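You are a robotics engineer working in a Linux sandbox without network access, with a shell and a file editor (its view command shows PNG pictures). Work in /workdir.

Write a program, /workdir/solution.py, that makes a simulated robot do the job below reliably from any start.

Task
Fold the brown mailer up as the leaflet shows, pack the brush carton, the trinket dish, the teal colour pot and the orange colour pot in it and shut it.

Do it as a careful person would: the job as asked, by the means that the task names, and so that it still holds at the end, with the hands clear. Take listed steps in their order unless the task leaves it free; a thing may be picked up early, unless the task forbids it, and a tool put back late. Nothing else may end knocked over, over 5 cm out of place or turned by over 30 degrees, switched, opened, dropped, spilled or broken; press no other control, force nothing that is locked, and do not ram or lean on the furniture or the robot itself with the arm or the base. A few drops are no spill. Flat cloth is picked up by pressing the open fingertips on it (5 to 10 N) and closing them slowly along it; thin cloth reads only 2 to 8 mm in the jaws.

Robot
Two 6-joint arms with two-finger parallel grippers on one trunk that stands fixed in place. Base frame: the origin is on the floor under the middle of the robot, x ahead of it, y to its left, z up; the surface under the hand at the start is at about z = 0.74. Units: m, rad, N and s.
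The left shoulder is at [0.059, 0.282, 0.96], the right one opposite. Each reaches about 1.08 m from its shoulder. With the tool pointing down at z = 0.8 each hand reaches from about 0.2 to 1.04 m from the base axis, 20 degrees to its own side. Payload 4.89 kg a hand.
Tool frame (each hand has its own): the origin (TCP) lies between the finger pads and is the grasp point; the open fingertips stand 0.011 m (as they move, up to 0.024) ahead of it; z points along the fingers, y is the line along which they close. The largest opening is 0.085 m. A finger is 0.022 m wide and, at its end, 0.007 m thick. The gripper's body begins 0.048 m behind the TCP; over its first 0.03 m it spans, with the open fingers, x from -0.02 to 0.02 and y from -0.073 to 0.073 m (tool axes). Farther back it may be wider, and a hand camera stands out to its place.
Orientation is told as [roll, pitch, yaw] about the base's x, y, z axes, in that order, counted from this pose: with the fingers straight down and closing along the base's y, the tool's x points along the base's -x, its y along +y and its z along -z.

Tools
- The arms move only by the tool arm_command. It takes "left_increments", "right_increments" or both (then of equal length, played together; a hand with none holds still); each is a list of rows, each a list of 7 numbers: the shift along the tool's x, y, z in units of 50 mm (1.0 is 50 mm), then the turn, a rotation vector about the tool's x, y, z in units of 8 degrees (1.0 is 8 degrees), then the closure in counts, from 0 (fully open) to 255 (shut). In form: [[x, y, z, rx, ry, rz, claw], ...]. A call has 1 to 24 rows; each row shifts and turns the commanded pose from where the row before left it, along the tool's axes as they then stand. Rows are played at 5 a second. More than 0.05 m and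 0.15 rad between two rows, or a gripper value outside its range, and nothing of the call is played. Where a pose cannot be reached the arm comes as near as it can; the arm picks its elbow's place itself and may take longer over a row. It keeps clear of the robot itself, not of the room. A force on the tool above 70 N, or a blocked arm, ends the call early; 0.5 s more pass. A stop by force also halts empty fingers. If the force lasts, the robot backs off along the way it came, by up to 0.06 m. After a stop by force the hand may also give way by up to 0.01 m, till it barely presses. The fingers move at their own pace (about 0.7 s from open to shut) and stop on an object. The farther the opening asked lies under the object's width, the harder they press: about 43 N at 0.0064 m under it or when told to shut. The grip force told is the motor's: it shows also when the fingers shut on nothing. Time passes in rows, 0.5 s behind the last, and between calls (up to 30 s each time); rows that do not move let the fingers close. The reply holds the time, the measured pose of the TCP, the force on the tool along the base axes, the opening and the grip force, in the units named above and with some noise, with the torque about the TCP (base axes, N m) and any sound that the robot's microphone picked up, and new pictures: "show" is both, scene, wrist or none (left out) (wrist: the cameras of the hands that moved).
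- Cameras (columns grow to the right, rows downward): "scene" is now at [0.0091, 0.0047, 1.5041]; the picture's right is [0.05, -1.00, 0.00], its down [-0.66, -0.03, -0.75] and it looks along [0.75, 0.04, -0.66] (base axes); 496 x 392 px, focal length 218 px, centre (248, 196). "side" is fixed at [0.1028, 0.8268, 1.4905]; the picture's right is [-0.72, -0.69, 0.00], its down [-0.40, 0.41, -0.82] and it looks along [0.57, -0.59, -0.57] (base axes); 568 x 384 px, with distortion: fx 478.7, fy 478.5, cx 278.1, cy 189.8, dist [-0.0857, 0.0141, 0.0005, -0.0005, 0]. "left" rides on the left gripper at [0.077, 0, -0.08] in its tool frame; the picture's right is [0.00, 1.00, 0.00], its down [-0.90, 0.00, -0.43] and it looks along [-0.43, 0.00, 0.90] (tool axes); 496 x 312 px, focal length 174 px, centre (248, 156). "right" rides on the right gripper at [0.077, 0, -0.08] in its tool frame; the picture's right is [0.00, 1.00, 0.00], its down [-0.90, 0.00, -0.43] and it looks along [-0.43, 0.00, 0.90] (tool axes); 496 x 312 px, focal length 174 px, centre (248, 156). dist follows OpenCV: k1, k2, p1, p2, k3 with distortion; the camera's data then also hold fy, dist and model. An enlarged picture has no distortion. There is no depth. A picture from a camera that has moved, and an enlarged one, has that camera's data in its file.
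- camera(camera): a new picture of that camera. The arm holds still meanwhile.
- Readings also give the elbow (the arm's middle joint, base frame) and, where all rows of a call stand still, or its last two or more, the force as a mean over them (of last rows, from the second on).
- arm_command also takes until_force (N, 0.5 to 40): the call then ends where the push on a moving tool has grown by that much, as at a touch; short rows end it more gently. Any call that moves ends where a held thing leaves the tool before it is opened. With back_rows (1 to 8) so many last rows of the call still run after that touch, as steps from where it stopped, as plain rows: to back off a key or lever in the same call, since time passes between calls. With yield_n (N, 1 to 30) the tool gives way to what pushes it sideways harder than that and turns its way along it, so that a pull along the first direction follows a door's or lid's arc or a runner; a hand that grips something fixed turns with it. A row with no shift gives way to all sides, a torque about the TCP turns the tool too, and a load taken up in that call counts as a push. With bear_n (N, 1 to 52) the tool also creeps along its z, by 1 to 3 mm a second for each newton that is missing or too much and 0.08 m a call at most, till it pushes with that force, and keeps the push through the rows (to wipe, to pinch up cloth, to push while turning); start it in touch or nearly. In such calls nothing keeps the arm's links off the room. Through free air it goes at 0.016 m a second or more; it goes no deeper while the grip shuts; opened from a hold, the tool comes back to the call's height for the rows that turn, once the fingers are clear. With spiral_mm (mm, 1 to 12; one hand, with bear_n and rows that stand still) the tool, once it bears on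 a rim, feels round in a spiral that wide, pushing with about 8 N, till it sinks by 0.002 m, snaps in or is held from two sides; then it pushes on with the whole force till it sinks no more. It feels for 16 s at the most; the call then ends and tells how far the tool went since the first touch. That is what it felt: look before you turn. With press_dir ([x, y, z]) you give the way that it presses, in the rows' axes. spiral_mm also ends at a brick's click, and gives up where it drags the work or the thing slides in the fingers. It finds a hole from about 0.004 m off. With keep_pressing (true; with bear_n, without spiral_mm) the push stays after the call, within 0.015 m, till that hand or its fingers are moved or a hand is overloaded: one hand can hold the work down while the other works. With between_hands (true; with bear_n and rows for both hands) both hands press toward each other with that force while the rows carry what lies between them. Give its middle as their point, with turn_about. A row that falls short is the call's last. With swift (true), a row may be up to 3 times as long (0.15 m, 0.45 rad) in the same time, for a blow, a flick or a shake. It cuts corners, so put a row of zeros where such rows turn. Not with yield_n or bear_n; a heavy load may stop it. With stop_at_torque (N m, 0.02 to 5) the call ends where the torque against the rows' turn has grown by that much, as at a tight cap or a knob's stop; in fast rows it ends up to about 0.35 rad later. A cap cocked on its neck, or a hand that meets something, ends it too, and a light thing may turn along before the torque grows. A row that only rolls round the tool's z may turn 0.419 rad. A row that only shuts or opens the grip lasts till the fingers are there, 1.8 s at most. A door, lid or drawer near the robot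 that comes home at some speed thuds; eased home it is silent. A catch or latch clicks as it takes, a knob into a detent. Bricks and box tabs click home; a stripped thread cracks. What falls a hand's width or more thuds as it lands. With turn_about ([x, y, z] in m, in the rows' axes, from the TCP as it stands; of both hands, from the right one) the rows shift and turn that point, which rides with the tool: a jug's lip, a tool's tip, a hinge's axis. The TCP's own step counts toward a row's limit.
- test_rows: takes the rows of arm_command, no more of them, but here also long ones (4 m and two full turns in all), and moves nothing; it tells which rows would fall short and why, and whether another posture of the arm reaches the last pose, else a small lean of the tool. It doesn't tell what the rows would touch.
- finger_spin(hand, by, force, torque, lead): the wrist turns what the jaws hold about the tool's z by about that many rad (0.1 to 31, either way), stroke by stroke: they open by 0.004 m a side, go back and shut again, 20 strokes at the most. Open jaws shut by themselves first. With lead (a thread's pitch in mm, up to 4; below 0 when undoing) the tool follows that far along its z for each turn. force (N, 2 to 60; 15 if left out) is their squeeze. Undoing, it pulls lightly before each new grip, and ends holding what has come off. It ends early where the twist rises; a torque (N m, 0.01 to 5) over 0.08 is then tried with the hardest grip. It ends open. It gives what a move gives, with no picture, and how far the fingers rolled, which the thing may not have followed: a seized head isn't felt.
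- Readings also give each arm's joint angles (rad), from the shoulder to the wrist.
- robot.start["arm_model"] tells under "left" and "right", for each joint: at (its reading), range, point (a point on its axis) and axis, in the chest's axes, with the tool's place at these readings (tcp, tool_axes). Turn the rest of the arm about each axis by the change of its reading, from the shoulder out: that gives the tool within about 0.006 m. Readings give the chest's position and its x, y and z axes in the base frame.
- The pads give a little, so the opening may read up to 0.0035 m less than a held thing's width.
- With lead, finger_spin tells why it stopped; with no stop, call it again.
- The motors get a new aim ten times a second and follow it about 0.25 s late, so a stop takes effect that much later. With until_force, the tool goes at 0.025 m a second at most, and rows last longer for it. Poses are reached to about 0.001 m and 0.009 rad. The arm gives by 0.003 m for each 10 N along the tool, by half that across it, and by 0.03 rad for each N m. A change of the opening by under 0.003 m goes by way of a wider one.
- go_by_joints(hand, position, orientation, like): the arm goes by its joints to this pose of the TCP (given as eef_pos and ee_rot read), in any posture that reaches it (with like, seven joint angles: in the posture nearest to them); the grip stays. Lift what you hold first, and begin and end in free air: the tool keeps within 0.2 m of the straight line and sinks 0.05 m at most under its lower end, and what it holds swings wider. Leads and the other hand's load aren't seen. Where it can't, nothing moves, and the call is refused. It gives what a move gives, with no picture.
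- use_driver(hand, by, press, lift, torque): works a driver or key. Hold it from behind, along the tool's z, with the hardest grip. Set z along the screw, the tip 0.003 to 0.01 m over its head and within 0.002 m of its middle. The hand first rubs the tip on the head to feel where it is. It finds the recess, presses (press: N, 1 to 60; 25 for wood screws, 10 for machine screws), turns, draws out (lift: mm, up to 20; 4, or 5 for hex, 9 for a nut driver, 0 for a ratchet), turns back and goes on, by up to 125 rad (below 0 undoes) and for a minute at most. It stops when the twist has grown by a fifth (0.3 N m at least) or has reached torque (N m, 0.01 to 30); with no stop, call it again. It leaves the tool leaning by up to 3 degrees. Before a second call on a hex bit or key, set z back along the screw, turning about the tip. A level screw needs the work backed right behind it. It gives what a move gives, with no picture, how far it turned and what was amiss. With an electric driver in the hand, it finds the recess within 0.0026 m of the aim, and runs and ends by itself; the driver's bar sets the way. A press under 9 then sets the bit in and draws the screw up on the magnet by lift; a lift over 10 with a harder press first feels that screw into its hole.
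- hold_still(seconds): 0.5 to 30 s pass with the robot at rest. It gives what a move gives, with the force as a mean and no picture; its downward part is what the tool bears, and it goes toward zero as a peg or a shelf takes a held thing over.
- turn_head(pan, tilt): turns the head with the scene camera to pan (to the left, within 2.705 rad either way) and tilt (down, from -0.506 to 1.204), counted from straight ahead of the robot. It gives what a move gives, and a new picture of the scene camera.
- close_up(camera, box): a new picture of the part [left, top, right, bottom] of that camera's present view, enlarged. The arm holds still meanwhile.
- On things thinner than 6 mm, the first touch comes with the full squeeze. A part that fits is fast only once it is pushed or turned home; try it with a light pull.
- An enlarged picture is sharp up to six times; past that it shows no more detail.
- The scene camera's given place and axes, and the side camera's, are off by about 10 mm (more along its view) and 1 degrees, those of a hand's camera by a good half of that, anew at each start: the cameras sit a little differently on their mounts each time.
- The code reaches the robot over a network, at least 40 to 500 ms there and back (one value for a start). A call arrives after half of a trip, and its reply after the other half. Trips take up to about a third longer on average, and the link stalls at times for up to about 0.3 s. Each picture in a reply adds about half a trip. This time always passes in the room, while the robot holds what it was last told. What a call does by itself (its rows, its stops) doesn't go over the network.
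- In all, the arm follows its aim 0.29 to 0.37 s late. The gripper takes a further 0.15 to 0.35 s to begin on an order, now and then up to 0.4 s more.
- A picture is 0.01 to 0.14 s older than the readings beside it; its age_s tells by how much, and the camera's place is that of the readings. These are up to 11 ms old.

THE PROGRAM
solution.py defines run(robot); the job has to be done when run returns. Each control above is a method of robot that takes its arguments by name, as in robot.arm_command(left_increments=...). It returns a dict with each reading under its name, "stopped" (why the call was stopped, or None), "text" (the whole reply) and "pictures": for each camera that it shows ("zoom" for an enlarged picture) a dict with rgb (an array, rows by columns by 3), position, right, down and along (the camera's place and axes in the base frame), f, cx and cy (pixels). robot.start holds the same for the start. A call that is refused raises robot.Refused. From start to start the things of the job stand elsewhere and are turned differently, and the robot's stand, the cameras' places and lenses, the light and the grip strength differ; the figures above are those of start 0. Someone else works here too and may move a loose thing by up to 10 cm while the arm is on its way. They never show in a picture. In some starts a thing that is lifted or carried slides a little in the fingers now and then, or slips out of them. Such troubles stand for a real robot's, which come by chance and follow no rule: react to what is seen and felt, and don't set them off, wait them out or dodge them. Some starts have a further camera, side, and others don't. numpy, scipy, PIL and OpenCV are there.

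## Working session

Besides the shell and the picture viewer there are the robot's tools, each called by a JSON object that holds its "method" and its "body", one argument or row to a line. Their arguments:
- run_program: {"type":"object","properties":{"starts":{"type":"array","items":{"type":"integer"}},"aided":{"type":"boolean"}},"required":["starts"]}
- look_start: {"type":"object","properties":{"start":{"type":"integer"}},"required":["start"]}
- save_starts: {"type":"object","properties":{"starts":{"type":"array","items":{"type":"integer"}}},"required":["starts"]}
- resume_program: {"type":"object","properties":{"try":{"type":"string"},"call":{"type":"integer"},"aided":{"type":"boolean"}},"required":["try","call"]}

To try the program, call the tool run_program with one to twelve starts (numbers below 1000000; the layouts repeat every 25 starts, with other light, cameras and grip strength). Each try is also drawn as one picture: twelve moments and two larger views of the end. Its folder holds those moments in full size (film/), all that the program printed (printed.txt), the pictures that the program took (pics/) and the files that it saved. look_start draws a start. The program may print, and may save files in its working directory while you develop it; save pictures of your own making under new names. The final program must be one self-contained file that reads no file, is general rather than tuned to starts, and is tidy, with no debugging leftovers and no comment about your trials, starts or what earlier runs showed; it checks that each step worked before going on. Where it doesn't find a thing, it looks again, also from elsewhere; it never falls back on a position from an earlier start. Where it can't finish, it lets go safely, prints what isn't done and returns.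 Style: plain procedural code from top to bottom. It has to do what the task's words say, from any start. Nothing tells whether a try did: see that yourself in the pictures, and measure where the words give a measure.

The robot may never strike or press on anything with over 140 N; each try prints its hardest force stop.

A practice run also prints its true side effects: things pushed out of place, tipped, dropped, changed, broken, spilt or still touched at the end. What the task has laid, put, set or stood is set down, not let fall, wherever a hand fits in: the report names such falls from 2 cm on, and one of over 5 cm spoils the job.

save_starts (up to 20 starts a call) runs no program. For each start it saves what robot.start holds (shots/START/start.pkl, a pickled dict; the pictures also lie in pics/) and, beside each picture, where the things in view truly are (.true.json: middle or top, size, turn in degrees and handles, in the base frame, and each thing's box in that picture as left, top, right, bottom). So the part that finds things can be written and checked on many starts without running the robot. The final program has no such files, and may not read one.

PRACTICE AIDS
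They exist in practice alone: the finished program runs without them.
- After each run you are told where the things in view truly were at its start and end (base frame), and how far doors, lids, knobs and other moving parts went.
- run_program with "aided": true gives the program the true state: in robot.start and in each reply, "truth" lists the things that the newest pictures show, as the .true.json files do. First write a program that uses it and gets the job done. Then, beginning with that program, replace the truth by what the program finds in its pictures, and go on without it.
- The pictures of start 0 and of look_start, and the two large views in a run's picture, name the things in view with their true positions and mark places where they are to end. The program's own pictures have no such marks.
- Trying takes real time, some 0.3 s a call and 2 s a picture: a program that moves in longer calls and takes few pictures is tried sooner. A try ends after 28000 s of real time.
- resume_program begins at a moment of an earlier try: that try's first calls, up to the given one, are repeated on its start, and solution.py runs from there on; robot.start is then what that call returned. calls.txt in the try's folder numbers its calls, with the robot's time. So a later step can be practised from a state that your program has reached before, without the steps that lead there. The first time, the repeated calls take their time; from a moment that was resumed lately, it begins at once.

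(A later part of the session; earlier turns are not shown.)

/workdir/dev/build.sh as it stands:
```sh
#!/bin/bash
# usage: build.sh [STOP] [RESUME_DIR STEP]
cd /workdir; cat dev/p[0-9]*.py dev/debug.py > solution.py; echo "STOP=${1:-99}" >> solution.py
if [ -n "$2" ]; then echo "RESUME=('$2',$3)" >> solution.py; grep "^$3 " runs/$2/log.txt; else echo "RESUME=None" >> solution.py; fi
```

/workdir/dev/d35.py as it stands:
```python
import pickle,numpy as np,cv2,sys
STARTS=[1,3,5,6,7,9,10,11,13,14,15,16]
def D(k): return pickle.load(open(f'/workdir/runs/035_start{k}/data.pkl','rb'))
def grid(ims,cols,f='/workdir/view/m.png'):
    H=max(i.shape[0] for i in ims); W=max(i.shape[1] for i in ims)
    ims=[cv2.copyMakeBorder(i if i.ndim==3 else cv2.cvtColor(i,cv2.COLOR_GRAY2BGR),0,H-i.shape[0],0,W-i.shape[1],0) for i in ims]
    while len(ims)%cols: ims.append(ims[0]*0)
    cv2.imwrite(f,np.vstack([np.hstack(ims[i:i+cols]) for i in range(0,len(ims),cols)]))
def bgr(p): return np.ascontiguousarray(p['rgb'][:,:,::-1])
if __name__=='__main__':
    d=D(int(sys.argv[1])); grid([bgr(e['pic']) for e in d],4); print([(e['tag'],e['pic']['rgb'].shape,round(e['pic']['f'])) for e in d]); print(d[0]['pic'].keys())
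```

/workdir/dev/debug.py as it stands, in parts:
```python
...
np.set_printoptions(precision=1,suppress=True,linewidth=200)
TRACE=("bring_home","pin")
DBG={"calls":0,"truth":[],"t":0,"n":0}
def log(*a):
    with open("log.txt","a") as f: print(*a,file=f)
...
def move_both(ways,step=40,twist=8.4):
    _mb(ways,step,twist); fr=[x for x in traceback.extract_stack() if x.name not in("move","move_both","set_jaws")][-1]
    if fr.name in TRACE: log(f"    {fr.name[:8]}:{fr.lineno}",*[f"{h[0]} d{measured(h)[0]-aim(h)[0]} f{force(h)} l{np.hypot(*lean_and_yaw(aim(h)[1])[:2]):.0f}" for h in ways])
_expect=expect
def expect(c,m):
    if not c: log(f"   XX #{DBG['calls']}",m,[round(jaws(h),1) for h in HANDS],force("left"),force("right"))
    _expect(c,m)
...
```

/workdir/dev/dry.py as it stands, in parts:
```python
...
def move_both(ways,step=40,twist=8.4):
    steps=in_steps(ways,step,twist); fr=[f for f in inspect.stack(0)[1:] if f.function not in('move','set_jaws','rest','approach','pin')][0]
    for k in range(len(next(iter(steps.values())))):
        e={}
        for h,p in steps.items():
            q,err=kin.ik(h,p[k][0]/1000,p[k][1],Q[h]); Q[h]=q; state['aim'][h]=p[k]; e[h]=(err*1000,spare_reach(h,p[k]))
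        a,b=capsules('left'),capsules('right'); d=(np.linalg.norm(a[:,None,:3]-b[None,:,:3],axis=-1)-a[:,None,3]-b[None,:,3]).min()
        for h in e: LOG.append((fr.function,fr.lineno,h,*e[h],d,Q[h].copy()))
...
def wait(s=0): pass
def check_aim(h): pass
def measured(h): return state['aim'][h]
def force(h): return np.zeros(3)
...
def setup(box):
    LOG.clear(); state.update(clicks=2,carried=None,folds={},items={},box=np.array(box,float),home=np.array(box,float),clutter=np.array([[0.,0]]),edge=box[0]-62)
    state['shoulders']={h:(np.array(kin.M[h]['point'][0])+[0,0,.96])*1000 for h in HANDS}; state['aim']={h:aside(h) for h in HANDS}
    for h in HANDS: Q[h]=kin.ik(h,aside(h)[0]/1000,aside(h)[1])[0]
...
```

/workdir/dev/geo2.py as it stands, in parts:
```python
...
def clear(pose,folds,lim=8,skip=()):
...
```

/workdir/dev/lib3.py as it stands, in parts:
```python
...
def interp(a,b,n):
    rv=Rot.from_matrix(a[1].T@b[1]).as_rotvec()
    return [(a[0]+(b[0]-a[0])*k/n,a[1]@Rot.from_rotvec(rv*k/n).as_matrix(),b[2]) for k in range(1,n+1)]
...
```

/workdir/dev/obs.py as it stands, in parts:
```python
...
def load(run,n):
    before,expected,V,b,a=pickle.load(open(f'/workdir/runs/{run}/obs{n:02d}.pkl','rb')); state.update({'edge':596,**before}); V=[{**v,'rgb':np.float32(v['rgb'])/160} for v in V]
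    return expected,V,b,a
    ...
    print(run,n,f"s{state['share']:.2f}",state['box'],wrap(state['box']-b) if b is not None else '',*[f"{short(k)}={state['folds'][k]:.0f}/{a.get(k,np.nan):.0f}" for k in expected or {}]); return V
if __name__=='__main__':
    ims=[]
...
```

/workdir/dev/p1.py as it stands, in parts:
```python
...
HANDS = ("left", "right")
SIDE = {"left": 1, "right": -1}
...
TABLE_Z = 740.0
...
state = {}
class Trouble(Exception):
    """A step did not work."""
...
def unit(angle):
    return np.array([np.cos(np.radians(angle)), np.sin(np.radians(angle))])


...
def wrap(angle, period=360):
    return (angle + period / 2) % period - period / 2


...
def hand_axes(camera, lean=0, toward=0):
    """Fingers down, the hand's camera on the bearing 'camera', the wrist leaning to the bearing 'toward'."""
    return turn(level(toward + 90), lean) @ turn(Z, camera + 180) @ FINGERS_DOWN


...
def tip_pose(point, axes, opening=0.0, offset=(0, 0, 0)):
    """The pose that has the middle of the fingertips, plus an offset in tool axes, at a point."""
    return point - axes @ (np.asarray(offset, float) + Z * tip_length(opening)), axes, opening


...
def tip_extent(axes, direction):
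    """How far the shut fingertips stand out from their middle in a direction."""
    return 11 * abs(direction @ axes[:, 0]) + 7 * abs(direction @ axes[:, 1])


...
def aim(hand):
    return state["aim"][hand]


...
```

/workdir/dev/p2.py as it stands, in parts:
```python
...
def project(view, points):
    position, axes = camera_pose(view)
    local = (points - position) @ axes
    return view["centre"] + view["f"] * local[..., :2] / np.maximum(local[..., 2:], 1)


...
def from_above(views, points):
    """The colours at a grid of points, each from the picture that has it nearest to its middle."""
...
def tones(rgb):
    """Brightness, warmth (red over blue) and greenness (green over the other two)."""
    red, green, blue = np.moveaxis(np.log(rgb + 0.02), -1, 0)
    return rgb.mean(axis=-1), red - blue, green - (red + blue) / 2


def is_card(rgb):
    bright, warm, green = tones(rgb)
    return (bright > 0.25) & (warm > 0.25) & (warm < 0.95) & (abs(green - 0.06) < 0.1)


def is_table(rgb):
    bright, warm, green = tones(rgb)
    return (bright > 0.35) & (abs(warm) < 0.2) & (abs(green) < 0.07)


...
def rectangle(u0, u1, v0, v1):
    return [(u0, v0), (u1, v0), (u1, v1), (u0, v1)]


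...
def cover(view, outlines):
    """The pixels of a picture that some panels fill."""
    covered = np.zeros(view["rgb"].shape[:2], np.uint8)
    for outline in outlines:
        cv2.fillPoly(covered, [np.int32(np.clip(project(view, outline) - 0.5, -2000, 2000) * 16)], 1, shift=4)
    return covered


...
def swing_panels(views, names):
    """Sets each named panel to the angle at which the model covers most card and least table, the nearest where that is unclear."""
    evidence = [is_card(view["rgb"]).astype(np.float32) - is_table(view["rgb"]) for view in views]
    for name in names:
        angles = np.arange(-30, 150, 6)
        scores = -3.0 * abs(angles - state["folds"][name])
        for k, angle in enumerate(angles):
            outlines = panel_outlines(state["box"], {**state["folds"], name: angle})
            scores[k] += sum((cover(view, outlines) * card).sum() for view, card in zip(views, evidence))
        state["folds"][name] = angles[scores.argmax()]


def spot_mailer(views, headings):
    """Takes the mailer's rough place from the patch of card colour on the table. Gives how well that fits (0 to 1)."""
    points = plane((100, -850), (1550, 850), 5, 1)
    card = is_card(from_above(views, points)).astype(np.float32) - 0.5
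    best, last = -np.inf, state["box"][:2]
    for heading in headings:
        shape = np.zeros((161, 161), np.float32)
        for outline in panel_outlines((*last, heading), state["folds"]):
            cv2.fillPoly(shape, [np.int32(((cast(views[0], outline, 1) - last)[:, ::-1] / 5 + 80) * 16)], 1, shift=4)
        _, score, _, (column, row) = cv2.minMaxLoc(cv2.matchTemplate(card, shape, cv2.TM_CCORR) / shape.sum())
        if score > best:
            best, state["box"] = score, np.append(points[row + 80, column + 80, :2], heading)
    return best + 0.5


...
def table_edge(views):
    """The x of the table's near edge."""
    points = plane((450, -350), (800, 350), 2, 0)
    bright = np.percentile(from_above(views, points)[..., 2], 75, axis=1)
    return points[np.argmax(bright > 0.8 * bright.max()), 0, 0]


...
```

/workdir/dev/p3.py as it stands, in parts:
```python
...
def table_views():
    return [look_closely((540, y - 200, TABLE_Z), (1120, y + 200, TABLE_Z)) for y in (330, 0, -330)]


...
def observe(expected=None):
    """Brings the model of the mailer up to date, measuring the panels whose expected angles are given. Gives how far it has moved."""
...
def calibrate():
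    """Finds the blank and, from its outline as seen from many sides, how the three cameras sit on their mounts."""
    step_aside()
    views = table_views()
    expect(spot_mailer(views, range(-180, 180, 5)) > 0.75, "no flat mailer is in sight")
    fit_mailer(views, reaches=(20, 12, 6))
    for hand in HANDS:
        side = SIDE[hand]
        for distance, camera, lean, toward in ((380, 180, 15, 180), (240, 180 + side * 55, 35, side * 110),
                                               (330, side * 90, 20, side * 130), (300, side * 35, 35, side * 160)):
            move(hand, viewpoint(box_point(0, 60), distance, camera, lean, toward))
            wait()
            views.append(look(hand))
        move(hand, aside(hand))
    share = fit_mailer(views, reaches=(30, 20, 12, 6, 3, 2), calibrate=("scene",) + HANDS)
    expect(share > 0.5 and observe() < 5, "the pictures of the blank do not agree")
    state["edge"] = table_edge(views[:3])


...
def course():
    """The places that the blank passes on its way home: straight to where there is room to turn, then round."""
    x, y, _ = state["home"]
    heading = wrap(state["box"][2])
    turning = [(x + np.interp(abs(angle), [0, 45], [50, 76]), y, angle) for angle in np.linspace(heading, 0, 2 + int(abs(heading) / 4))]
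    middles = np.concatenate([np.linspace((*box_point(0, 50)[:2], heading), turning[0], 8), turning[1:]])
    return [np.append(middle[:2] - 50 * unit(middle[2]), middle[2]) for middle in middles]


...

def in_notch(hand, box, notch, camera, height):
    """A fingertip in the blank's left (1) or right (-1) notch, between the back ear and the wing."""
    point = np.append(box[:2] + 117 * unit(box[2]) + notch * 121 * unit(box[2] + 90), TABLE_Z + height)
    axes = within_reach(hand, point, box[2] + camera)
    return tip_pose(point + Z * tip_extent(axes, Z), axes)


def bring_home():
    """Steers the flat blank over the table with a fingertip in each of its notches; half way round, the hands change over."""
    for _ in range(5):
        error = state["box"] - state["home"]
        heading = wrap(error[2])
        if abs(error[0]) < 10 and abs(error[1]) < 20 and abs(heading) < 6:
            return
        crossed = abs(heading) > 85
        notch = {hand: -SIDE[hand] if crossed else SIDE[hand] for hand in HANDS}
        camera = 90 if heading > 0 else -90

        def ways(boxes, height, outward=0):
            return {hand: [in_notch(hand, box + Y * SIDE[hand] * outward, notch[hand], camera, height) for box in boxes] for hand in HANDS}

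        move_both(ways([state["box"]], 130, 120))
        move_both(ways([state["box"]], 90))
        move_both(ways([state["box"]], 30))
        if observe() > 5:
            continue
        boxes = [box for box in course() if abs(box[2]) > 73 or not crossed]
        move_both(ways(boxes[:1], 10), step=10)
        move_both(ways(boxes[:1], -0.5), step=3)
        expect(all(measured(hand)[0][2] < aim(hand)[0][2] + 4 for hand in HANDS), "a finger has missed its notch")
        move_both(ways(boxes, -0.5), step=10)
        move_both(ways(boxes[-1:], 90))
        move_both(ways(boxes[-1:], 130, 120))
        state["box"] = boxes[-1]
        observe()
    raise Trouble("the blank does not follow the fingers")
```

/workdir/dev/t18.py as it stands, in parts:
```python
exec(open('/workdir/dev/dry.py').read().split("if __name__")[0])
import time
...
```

```bash
cd /workdir; python - <<'E'
s=open('dev/p3.py').read()
s=s.replace("        camera = 90 if heading > 0 else -90\n","        camera = 0 if crossed else 180\n").replace("117 * unit(box[2]) + notch * 121 *","120 * unit(box[2]) + notch * 122 *")
open('dev/p3.py','w').write(s)
s=open('dev/debug.py').read()
s=s.replace('if fr.name in TRACE: log','if fr.name in TRACE and min(aim(h)[0][2] for h in ways)<772: log').replace('TRACE=("bring_home","pin")','TRACE=("bring_home",)')
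open('dev/debug.py','w').write(s)
E
python dev/t18.py | cut -c1-200; python dev/obs.py 039_start0 13 9;  dev/build.sh 3 039_start11 2
```

```text
1 [656.   0.   0.] 423 
3 [708. -40.   0.] 667 bring_home:238l[ 0. 14. 15.] bring_home:238r[  0. 138.  15.] bring_home:239l[ 0. 16.  6.] bring_home:239r[  0. 126.   6.]
5 [658.   0.   0.] 655 
6 [708. -40.   0.] 682 bring_home:239l[ 0. 12. 11.] bring_home:239r[  0. 127.  11.]
7 [708. -30.   0.] 667 bring_home:239l[ 0. 15. 10.] bring_home:239r[  0. 119.  10.]
9 [658.   0.   0.] 513 
10 [708.  30.   0.] 494 
11 [706. -30.   0.] 627 
13 [658.   0.   0.] 654 
14 [658.  30.   0.] 495 
15 [658. -40.   0.] 474 
16 [658. -40.   0.] 402 
039_start0 13 s0.95 [656.5  -0.6   0.3] [0.2 0.4 0.1] bw=137/nan lid=36/nan fw=54/nan lfe=-30/-22 lbe=-1/nan rfe=-18/-22 rbe=-1/nan
039_start0 9 s0.96 [663.1   5.2  -0.9] [0.4 0.2 0. ] fw=79/nan lfe=-1/-11 rfe=-0/-11
2 bring_home #58 t90
```

View /workdir/view/m.png

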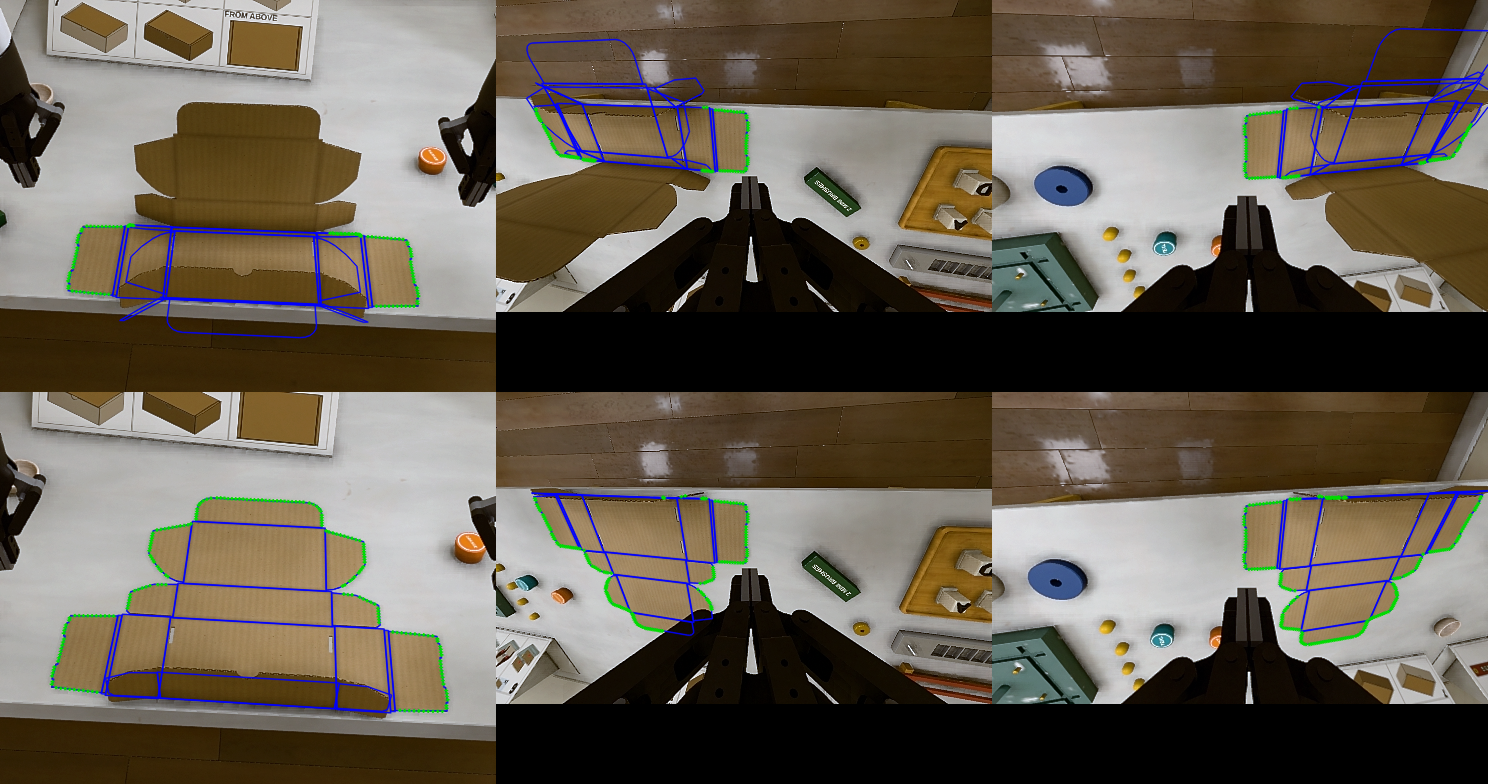

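{"method": "resume_program", "body": {
  "try": "runs/039_start11",
  "call": 58,
  "aided": true
}}

```text
start 11: the program ran to its end; ended at 164 s after 49 calls; force stops 0; side effects: none; picture: runs/040_start11/film.png
truly, at the start (base frame, m): brown mailer middle [0.8, 0.021, 0.741], turned 144.0 degrees; brush carton middle [0.977, 0.278, 0.749], turned -171.0 degrees; brown mailer inside top [0.797, 0.018, 0.742], turned 144.0 degrees; trinket dish middle [0.871, 0.229, 0.75], turned -143.0 degrees; colour pot middle [0.865, -0.387, 0.75], turned 134.0 degrees; colour pot middle [0.893, -0.287, 0.75], turned -119.0 degrees; brown mailer tuck flap middle [0.656, -0.176, 0.741], turned to -0.0 degrees (shut 90.0, open 0.0); brown mailer right lid wing middle [0.619, -0.053, 0.741], turned to 0.0 degrees (shut 90.0, open 0.0); brown mailer lid middle [0.703, -0.112, 0.741], turned to -0.0 degrees (shut 90.0, open 0.0); letter a block middle [0.73, 0.605, 0.76], turned -94.0 degrees; brown mailer left lid wing middle [0.785, -0.174, 0.741], turned to 0.0 degrees (shut 90.0, open 0.0); letter h block middle [0.73, 0.555, 0.76], turned -87.0 degrees; letter e block middle [0.73, 0.505, 0.76], turned -93.0 degrees; brown mailer right back ear middle [0.661, 0.022, 0.741], turned to 0.0 degrees (shut 90.0, open 0.0)
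truly, at the end (base frame, m): brown mailer middle [0.704, -0.037, 0.741], turned -94.0 degrees; brush carton middle [0.804, 0.3, 0.749], turned -180.0 degrees; brown mailer inside top [0.708, -0.037, 0.742], turned -94.0 degrees; trinket dish middle [0.778, 0.239, 0.75], turned -142.0 degrees; colour pot middle [0.865, -0.387, 0.75], turned 134.0 degrees; colour pot middle [0.893, -0.287, 0.75], turned -119.0 degrees; brown mailer left inner wall middle [0.718, 0.139, 0.741], turned to 0.0 degrees (shut 90.0, open 0.0); brown mailer right lid wing middle [0.863, -0.152, 0.741], turned to -0.0 degrees (shut 90.0, open 0.0); brown mailer right back ear middle [0.777, -0.155, 0.741], turned to 0.2 degrees (shut 90.0, open 0.0); brown mailer left back ear middle [0.794, 0.07, 0.741], turned to -0.0 degrees (shut 90.0, open 0.0); brown mailer left wall top middle [0.716, 0.11, 0.741], turned to 0.0 degrees (shut 90.0, open 0.0); brown mailer right inner wall middle [0.691, -0.212, 0.741], turned to -0.0 degrees (shut 90.0, open 0.0); brown mailer left lid wing middle [0.879, 0.053, 0.741], turned to 0.0 degrees (shut 90.0, open 0.0); brass thumb nut middle [0.88, 0.365, 0.746], turned -90.0 degrees; brown mailer left outer wall middle [0.713, 0.081, 0.741], turned to 0.0 degrees (shut 90.0, open 0.0); brown mailer right wall top middle [0.693, -0.183, 0.741], turned to -0.0 degrees (shut 90.0, open 0.0)
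truly, parts that move: brown mailer tuck flap turns from 90 (shut) to 0 (open) degrees: -0 at the start, -0 to 0.3 on the way, 0.3 at the end; brown mailer right lid wing turns from 90 (shut) to 0 (open) degrees: 0 at the start, -0.1 to 0 on the way, -0 at the end; brown mailer lid turns from 90 (shut) to 0 (open) degrees: -0 at the start, -0 to 0.1 on the way, 0 at the end; brown mailer left lid wing turns from 90 (shut) to 0 (open) degrees: 0 at the start, 0 to 0.2 on the way, 0 at the end; brown mailer right back ear turns from 90 (shut) to 0 (open) degrees: 0 at the start, 0 to 0.2 on the way, 0.2 at the end; brown mailer back wall turns from 90 (shut) to 0 (open) degrees: -0 at the start, -0.2 to -0 on the way, -0 at the end; brown mailer right outer wall turns from 90 (shut) to 0 (open) degrees: -0 at the start, -0 to -0 on the way, 0 at the end; brown mailer right wall top turns from 90 (shut) to 0 (open) degrees: -0 at the start, -0 to -0 on the way, -0 at the end
```

```bash
cd /workdir; cat runs/040_start11/log.txt; python - <<'E'
exec(open('/workdir/dev/obs.py').read().split("if __name__")[0])
e,V,b,a=load('039_start0',13)
for v,px in ((V[0],[(250,130),(250,170),(150,165),(250,215),(250,285),(100,260),(250,250),(100,200),(250,360)]),(V[1],[(60,220),(150,200),(230,140),(300,50),(100,130)]),(V[2],[(430,230),(280,140),(300,50)])):
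    print(' '.join(str(np.round(tones(v['rgb'][y-1:y+2,x-1:x+2].mean((0,1))),2).tolist()).replace(' ','')[:60] if 0 else '(%.2f %.2f %.2f)'%tones(v['rgb'][y-1:y+2,x-1:x+2].mean((0,1))) for x,y in px))
E
```

```text
2 bring_home #58 t0
  o4 #64 bring_home s0.84 [ 799.5   21.  -126.2] e[-0.2 -0.3 -0.1]
    bring_ho:883 l d[-0.8 -0.5 -0.2] f[-0.1 -0.9 -0.4] l0 r d[-0.1  0.9  0.4] f[-0.3  0.7  0.8] l0
    bring_ho:885 l d[-1.2 -0.5  2.3] f[-0.5  1.6  6.1] l0 r d[0.3 1.  2.1] f[-1.3 -2.9  4. ] l4
  o5 #72 bring_home s0.97 [779.    5.5 -84.6] e[ 0.6 -0.3 -0. ]
  o6 #78 bring_home s0.92 [778.6   5.6 -84.6] e[ 0.2 -0.   0.1]
    bring_ho:883 l d[-0.5  0.  -0.5] f[-0.9 -0.1  0.3] l21 r d[-0.5  1.5  0.8] f[ 0.3  0.9 -0.4] l0
    bring_ho:885 l d[ 0.6 -0.3  2.1] f[ 2.1 -1.5  7.9] l0 r d[-0.3  2.   2.3] f[-2.4 -0.9  5.1] l0
  o7 #93 bring_home s1.00 [698.9 -31.4 -11.6] e[0.2 0.  0.2]
  o8 #99 bring_home s0.98 [698.5 -31.3 -11.6] e[-0.   0.1  0.2]
    bring_ho:883 l d[-0.4  0.3  0.7] f[-0.5 -0.1  2.9] l0 r d[-0.3  2.3  0.5] f[0.7 0.6 0.9] l0
    bring_ho:885 l d[0.  0.9 0.4] f[ 0.7 -0.9  2.8] l0 r d[0.4 2.3 2.4] f[-1.6 -1.1  5. ] l0
  o9 #107 bring_home s1.00 [704.8 -36.5  -4.4] e[ 0.6  0.3 -0.2]
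3 raise_front_wall #107 t162
end 162.3
(0.29 1.30 0.37) (0.32 1.21 0.33) (0.32 1.15 0.30) (0.34 1.16 0.30) (0.30 1.39 0.38) (0.53 0.65 0.11) (0.54 0.61 0.10) (0.94 0.03 0.00) (0.17 1.71 0.47)
(0.27 1.19 0.32) (0.29 1.09 0.26) (0.55 0.57 0.11) (0.27 0.80 0.11) (0.59 0.51 0.08)
(0.30 1.15 0.31) (0.62 0.52 0.08) (0.26 1.08 0.22)
```

```bash
cd /workdir; python - <<'E'
s=open('dev/p2.py').read()
s=s.replace('''    return (bright > 0.25) & (warm > 0.25) & (warm < 0.95) & (abs(green - 0.06) < 0.1)''','''    return (bright > 0.15) & (warm > 0.25) & (warm < 1.8) & (abs(green - np.interp(warm, [0.5, 1.8], [0.06, 0.49])) < 0.12)''')
s=s.replace('''    evidence = [is_card(view["rgb"]).astype(np.float32) - is_table(view["rgb"]) for view in views]
''','''    top = [np.array([(x, y, TABLE_Z) for x, y in rectangle(state["edge"] + 3, 1060, -450, 450)])]
    evidence = [is_card(view["rgb"]) * cover(view, top).astype(np.float32) - is_table(view["rgb"]) for view in views]
''')
s=s.replace('''    card = is_card(from_above(views, points)).astype(np.float32) - 0.5
''','''    card = np.float32(is_card(from_above(views, points)) - 0.5) * (points[..., 0] > state["edge"])
''')
s=s.replace('''        cv2.fillPoly(covered, [np.int32(np.clip(project(view, outline) - 0.5, -2000, 2000) * 16)], 1, shift=4)''','''        cv2.fillPoly(covered, [np.int32(np.clip(project(view, outline) - 0.5, -1e4, 1e4) * 16)], 1, shift=4)''')
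open('dev/p2.py','w').write(s)
s=open('dev/p3.py').read()
s=s.replace('''    views = table_views()
    expect(spot_mailer(views, range(-180, 180, 5)) > 0.75''','''    views = table_views()
    state["edge"] = table_edge(views)
    expect(spot_mailer(views, range(-180, 180, 5)) > 0.75''')
s=s.replace("ways(boxes[:1], -0.5)","ways(boxes[:1], -3.5)").replace("ways(boxes, -0.5)","ways(boxes, -3.5)").replace("aim(hand)[0][2] + 4 for","aim(hand)[0][2] + 7 for")
open('dev/p3.py','w').write(s)
E
python dev/obs.py 039_start0 13 9 12;  dev/build.sh 3 039_start11 2
```

```text
039_start0 13 s0.98 [656.5  -0.6   0.4] [0.1 0.4 0.1] bw=95/nan lid=-2/nan fw=89/nan lfe=-13/-22 lbe=-21/nan rfe=-15/-22 rbe=-22/nan
039_start0 9 s0.96 [663.1   5.2  -0.9] [0.4 0.2 0. ] fw=83/nan lfe=-9/-11 rfe=-9/-11
039_start0 12 s0.78 [655.   -0.8  -0.2] [-0.   0.2 -0.2] bw=26/26
2 bring_home #58 t90
```

{"method": "resume_program", "body": {
  "try": "runs/039_start11",
  "call": 58,
  "aided": true
}}

```text
start 11: the program ran to its end; ended at 112 s after 9 calls; force stops 1, the hardest at 83 N; side effects: none; picture: runs/041_start11/film.png
truly, at the start (base frame, m): brown mailer middle [0.8, 0.021, 0.741], turned 144.0 degrees; brush carton middle [0.977, 0.278, 0.749], turned -171.0 degrees; brown mailer inside top [0.797, 0.018, 0.742], turned 144.0 degrees; trinket dish middle [0.871, 0.229, 0.75], turned -143.0 degrees; colour pot middle [0.865, -0.387, 0.75], turned 134.0 degrees; colour pot middle [0.893, -0.287, 0.75], turned -119.0 degrees; brown mailer tuck flap middle [0.656, -0.176, 0.741], turned to -0.0 degrees (shut 90.0, open 0.0); brown mailer right lid wing middle [0.619, -0.053, 0.741], turned to 0.0 degrees (shut 90.0, open 0.0); brown mailer lid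 middle [0.703, -0.112, 0.741], turned to -0.0 degrees (shut 90.0, open 0.0); letter a block middle [0.73, 0.605, 0.76], turned -94.0 degrees; brown mailer left lid wing middle [0.785, -0.174, 0.741], turned to 0.0 degrees (shut 90.0, open 0.0); letter h block middle [0.73, 0.555, 0.76], turned -87.0 degrees; letter e block middle [0.73, 0.505, 0.76], turned -93.0 degrees; brown mailer right back ear middle [0.661, 0.022, 0.741], turned to 0.0 degrees (shut 90.0, open 0.0)
truly, at the end (base frame, m): brown mailer middle [0.757, 0.029, 0.741], turned -179.0 degrees; brush carton middle [0.804, 0.3, 0.749], turned -180.0 degrees; brown mailer inside top [0.757, 0.025, 0.742], turned -179.0 degrees; trinket dish middle [0.778, 0.239, 0.75], turned -142.0 degrees; colour pot middle [0.865, -0.387, 0.75], turned 134.0 degrees; colour pot middle [0.893, -0.287, 0.75], turned -119.0 degrees; brown mailer right back ear middle [0.646, -0.055, 0.741], turned to 0.0 degrees (shut 90.0, open 0.0); brown mailer left lid wing middle [0.863, -0.136, 0.741], turned to 0.0 degrees (shut 90.0, open 0.0); brown mailer right lid wing middle [0.658, -0.14, 0.741], turned to -0.1 degrees (shut 90.0, open 0.0); brown mailer left back ear middle [0.872, -0.05, 0.741], turned to 0.0 degrees (shut 90.0, open 0.0); brown mailer right outer wall middle [0.639, 0.027, 0.741], turned to -0.0 degrees (shut 90.0, open 0.0); brown mailer back wall middle [0.759, -0.054, 0.741], turned to -0.0 degrees (shut 90.0, open 0.0); brown mailer right wall top middle [0.61, 0.026, 0.741], turned to 0.0 degrees (shut 90.0, open 0.0); brown mailer lid middle [0.76, -0.136, 0.741], turned to 0.1 degrees (shut 90.0, open 0.0); brown mailer right inner wall middle [0.581, 0.025, 0.741], turned to 0.0 degrees (shut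 90.0, open 0.0); brown mailer left wall top middle [0.905, 0.032, 0.741], turned to 0.0 degrees (shut 90.0, open 0.0)
truly, parts that move: brown mailer tuck flap turns from 90 (shut) to 0 (open) degrees: -0 at the start, -0 to -0 on the way, -0 at the end; brown mailer right lid wing turns from 90 (shut) to 0 (open) degrees: 0 at the start, -0.1 to 0 on the way, -0.1 at the end; brown mailer lid turns from 90 (shut) to 0 (open) degrees: -0 at the start, -0 to 0.1 on the way, 0.1 at the end; brown mailer left lid wing turns from 90 (shut) to 0 (open) degrees: 0 at the start, 0 to 0 on the way, 0 at the end; brown mailer right back ear turns from 90 (shut) to 0 (open) degrees: 0 at the start, 0 to 0 on the way, 0 at the end; brown mailer right inner wall turns from 90 (shut) to 0 (open) degrees: 0 at the start, 0 to 0 on the way, 0 at the end; brown mailer right wall top turns from 90 (shut) to 0 (open) degrees: -0 at the start, -0 to -0 on the way, 0 at the end; brown mailer right outer wall turns from 90 (shut) to 0 (open) degrees: -0 at the start, -0 to -0 on the way, -0 at the end
TROUBLE stopped in row 19 (left hand): the force on the tool passed its limit at 83 N (the readings are from after the stop); the commanded pose is now the measured one
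```

```bash
cd /workdir; cat runs/041_start11/log.txt
```

```text
2 bring_home #58 t0
  o4 #64 bring_home s0.76 [ 799.5   21.  -126.1] e[-0.2 -0.4 -0.1]
    bring_ho:885 l d[-1.2 -0.2 -0.4] f[0.1 0.2 0.6] l0 r d[0.1 0.7 3.5] f[-2.   0.   5.7] l0
   !! #67 bring_home:887 stopped in row 19 (left hand): the force on the tool passed its limit at 83 N (the readings are from after the
   XX #67 stopped in row 19 (left hand): the force on the tool passed its limit at 83 N (the readings are from after the stop); the commanded pose is now the measured one [13.9, 0.0] [-4.6 -2.2  0.5] [ 0.9 -2.   5.6]
end 111.4
```

```bash
cd /workdir; python - <<'E'
s=open('dev/p3.py').read()
a=s.index('def in_notch')
s=s[:a]+'''def on_blank(hand, box, midway, height):
    """A fingertip on the blank, to the hand's side of its middle when the blank's heading is 'midway'."""
    point = np.append(box[:2] + 50 * unit(box[2]) + 88 * unit(box[2] - midway + SIDE[hand] * 90), TABLE_Z + height)
    axes = hand_axes(180, 20, SIDE[hand] * 120)
    return tip_pose(point + Z * tip_extent(axes, Z), axes)


def bring_home():
    """Slides and turns the flat blank under two pressing fingertips. It lags behind them, so this takes several strokes."""
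    def slide(boxes, height, step=40):
        move_both({hand: [on_blank(hand, box, midway, height) for box in boxes] for hand in HANDS}, step)

    midway = state["box"][2]
    slide([state["box"]], 90)
    for _ in range(12):
        observe()
        error = state["box"] - state["home"]
        if abs(error[0]) < 10 and abs(error[1]) < 20 and abs(wrap(error[2])) < 6:
            return
        boxes = [box for box in course() if abs(wrap(box[2] - state["box"][2])) < 75]
        midway = (boxes[0][2] + boxes[-1][2]) / 2
        slide(boxes[:1], 60)
        slide(boxes[:1], 10, step=25)
        slide(boxes[:1], DEPTHS.pop(0), step=4)
        slide(boxes, DEPTHS.pop(0), step=DEPTHS.pop(0)); log("   plan", boxes[0], boxes[-1], len(boxes))
        slide(boxes[-1:], 80)
        state["box"] = boxes[0] + 0.8 * (boxes[-1] - boxes[0])
    raise Trouble("the blank does not follow the fingers")
DEPTHS=[0,0,40, -3,-3,40]+[0,0,40]*10
'''
s=s.replace("[0, 45], [50, 76]","[0, 45], [50, 88]")
open('dev/p3.py','w').write(s)
s=open('dev/dry.py').read()
s=s.replace("def check_aim(h): pass","def check_aim(h): pass\ndef log(*a): pass").replace("'approach','pin')","'approach','pin','slide')").replace("LOG.clear(); state.update","LOG.clear(); globals()['DEPTHS']=[0,0,40]*12; state.update")
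open('dev/dry.py','w').write(s)
E
python dev/t18.py | cut -c1-200; dev/build.sh 3 039_start11 2
```

```text
1 [656.   0.   0.] 424 
3 [708. -40.   0.] 667 
5 [658.   0.   0.] 639 
6 [708. -40.   0.] 618 
7 [708. -30.   0.] 654 
9 [658.   0.   0.] 523 
10 [708.  30.   0.] 514 
11 [706. -30.   0.] 588 
13 [658.   0.   0.] 643 
14 [658.  30.   0.] 486 
15 [658. -40.   0.] 483 
16 [658. -40.   0.] 388 
2 bring_home #58 t90
```

{"method": "resume_program", "body": {
  "try": "runs/039_start11",
  "call": 58,
  "aided": true
}}

```text
start 11: the program ran to its end; ended at 152 s after 49 calls; force stops 0; side effects: none; picture: runs/042_start11/film.png
truly, at the start (base frame, m): brown mailer middle [0.8, 0.021, 0.741], turned 144.0 degrees; brush carton middle [0.977, 0.278, 0.749], turned -171.0 degrees; brown mailer inside top [0.797, 0.018, 0.742], turned 144.0 degrees; trinket dish middle [0.871, 0.229, 0.75], turned -143.0 degrees; colour pot middle [0.865, -0.387, 0.75], turned 134.0 degrees; colour pot middle [0.893, -0.287, 0.75], turned -119.0 degrees; brown mailer tuck flap middle [0.656, -0.176, 0.741], turned to -0.0 degrees (shut 90.0, open 0.0); brown mailer right lid wing middle [0.619, -0.053, 0.741], turned to 0.0 degrees (shut 90.0, open 0.0); brown mailer lid middle [0.703, -0.112, 0.741], turned to -0.0 degrees (shut 90.0, open 0.0); letter a block middle [0.73, 0.605, 0.76], turned -94.0 degrees; brown mailer left lid wing middle [0.785, -0.174, 0.741], turned to 0.0 degrees (shut 90.0, open 0.0); letter h block middle [0.73, 0.555, 0.76], turned -87.0 degrees; letter e block middle [0.73, 0.505, 0.76], turned -93.0 degrees; brown mailer right back ear middle [0.661, 0.022, 0.741], turned to 0.0 degrees (shut 90.0, open 0.0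)
truly, at the end (base frame, m): brown mailer middle [0.78, 0.018, 0.741], turned -173.0 degrees; brush carton middle [0.804, 0.3, 0.749], turned -180.0 degrees; brown mailer inside top [0.78, 0.014, 0.742], turned -173.0 degrees; trinket dish middle [0.778, 0.239, 0.75], turned -142.0 degrees; colour pot middle [0.865, -0.387, 0.75], turned 134.0 degrees; colour pot middle [0.893, -0.287, 0.75], turned -119.0 degrees; brown mailer lid middle [0.8, -0.145, 0.741], turned to 0.0 degrees (shut 90.0, open 0.0); brown mailer back wall middle [0.79, -0.064, 0.741], turned to -0.0 degrees (shut 90.0, open 0.0); brown mailer right outer wall middle [0.663, 0.004, 0.741], turned to 0.1 degrees (shut 90.0, open 0.0); brown mailer right front ear middle [0.657, 0.085, 0.741], turned to 0.0 degrees (shut 90.0, open 0.0); brown mailer left lid wing middle [0.902, -0.135, 0.741], turned to 0.6 degrees (shut 90.0, open 0.0); brown mailer front wall middle [0.769, 0.1, 0.741], turned to 0.2 degrees (shut 90.0, open 0.0); brown mailer right wall top middle [0.633, 0.0, 0.741], turned to -0.0 degrees (shut 90.0, open 0.0); brown mailer left back ear middle [0.902, -0.049, 0.741], turned to 0.5 degrees (shut 90.0, open 0.0); brown mailer tuck flap middle [0.81, -0.224, 0.741], turned to 0.4 degrees (shut 90.0, open 0.0); brown mailer right inner wall middle [0.605, -0.004, 0.741], turned to -0.0 degrees (shut 90.0, open 0.0)
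truly, parts that move: brown mailer tuck flap turns from 90 (shut) to 0 (open) degrees: -0 at the start, -0 to 0.4 on the way, 0.4 at the end; brown mailer right lid wing turns from 90 (shut) to 0 (open) degrees: 0 at the start, 0 to 0.7 on the way, 0.7 at the end; brown mailer lid turns from 90 (shut) to 0 (open) degrees: -0 at the start, -0 to -0 on the way, 0 at the end; brown mailer left lid wing turns from 90 (shut) to 0 (open) degrees: 0 at the start, 0 to 0.6 on the way, 0.6 at the end; brown mailer right back ear turns from 90 (shut) to 0 (open) degrees: 0 at the start, 0 to 0.6 on the way, 0.6 at the end; brown mailer right outer wall turns from 90 (shut) to 0 (open) degrees: -0 at the start, -0 to 0.3 on the way, 0.1 at the end; brown mailer back wall turns from 90 (shut) to 0 (open) degrees: -0 at the start, -0 to -0 on the way, -0 at the end; brown mailer left back ear turns from 90 (shut) to 0 (open) degrees: 0 at the start, 0 to 0.5 on the way, 0.5 at the end
TROUBLE the mailer cannot be made out
```

```bash
cd /workdir; cat runs/042_start11/log.txt
```

```text
2 bring_home #58 t0
  o4 #62 bring_home s0.88 [ 799.3   21.2 -126.1] e[-0.5 -0.3 -0.2]
   plan [ 799.3   21.2 -126.1] [764.7  -1.  -51.2] 27
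  o5 #77 bring_home s0.93 [ 792.5   13.5 -109.1] e[-0.1 -0.3  0. ]
   plan [ 792.5   13.5 -109.1] [746.7 -11.3 -35.1] 27
  o6 #92 bring_home s0.97 [797.   17.2 -93.6] e[ 0.1 -0.  -0.3]
   plan [797.   17.2 -93.6] [727.3 -23.3 -19.5] 27
  o7 #107 bring_home s0.15 [741.3 -15.2 -34.3] e[-38.5 -33.5  48.6]
end 147.7
```

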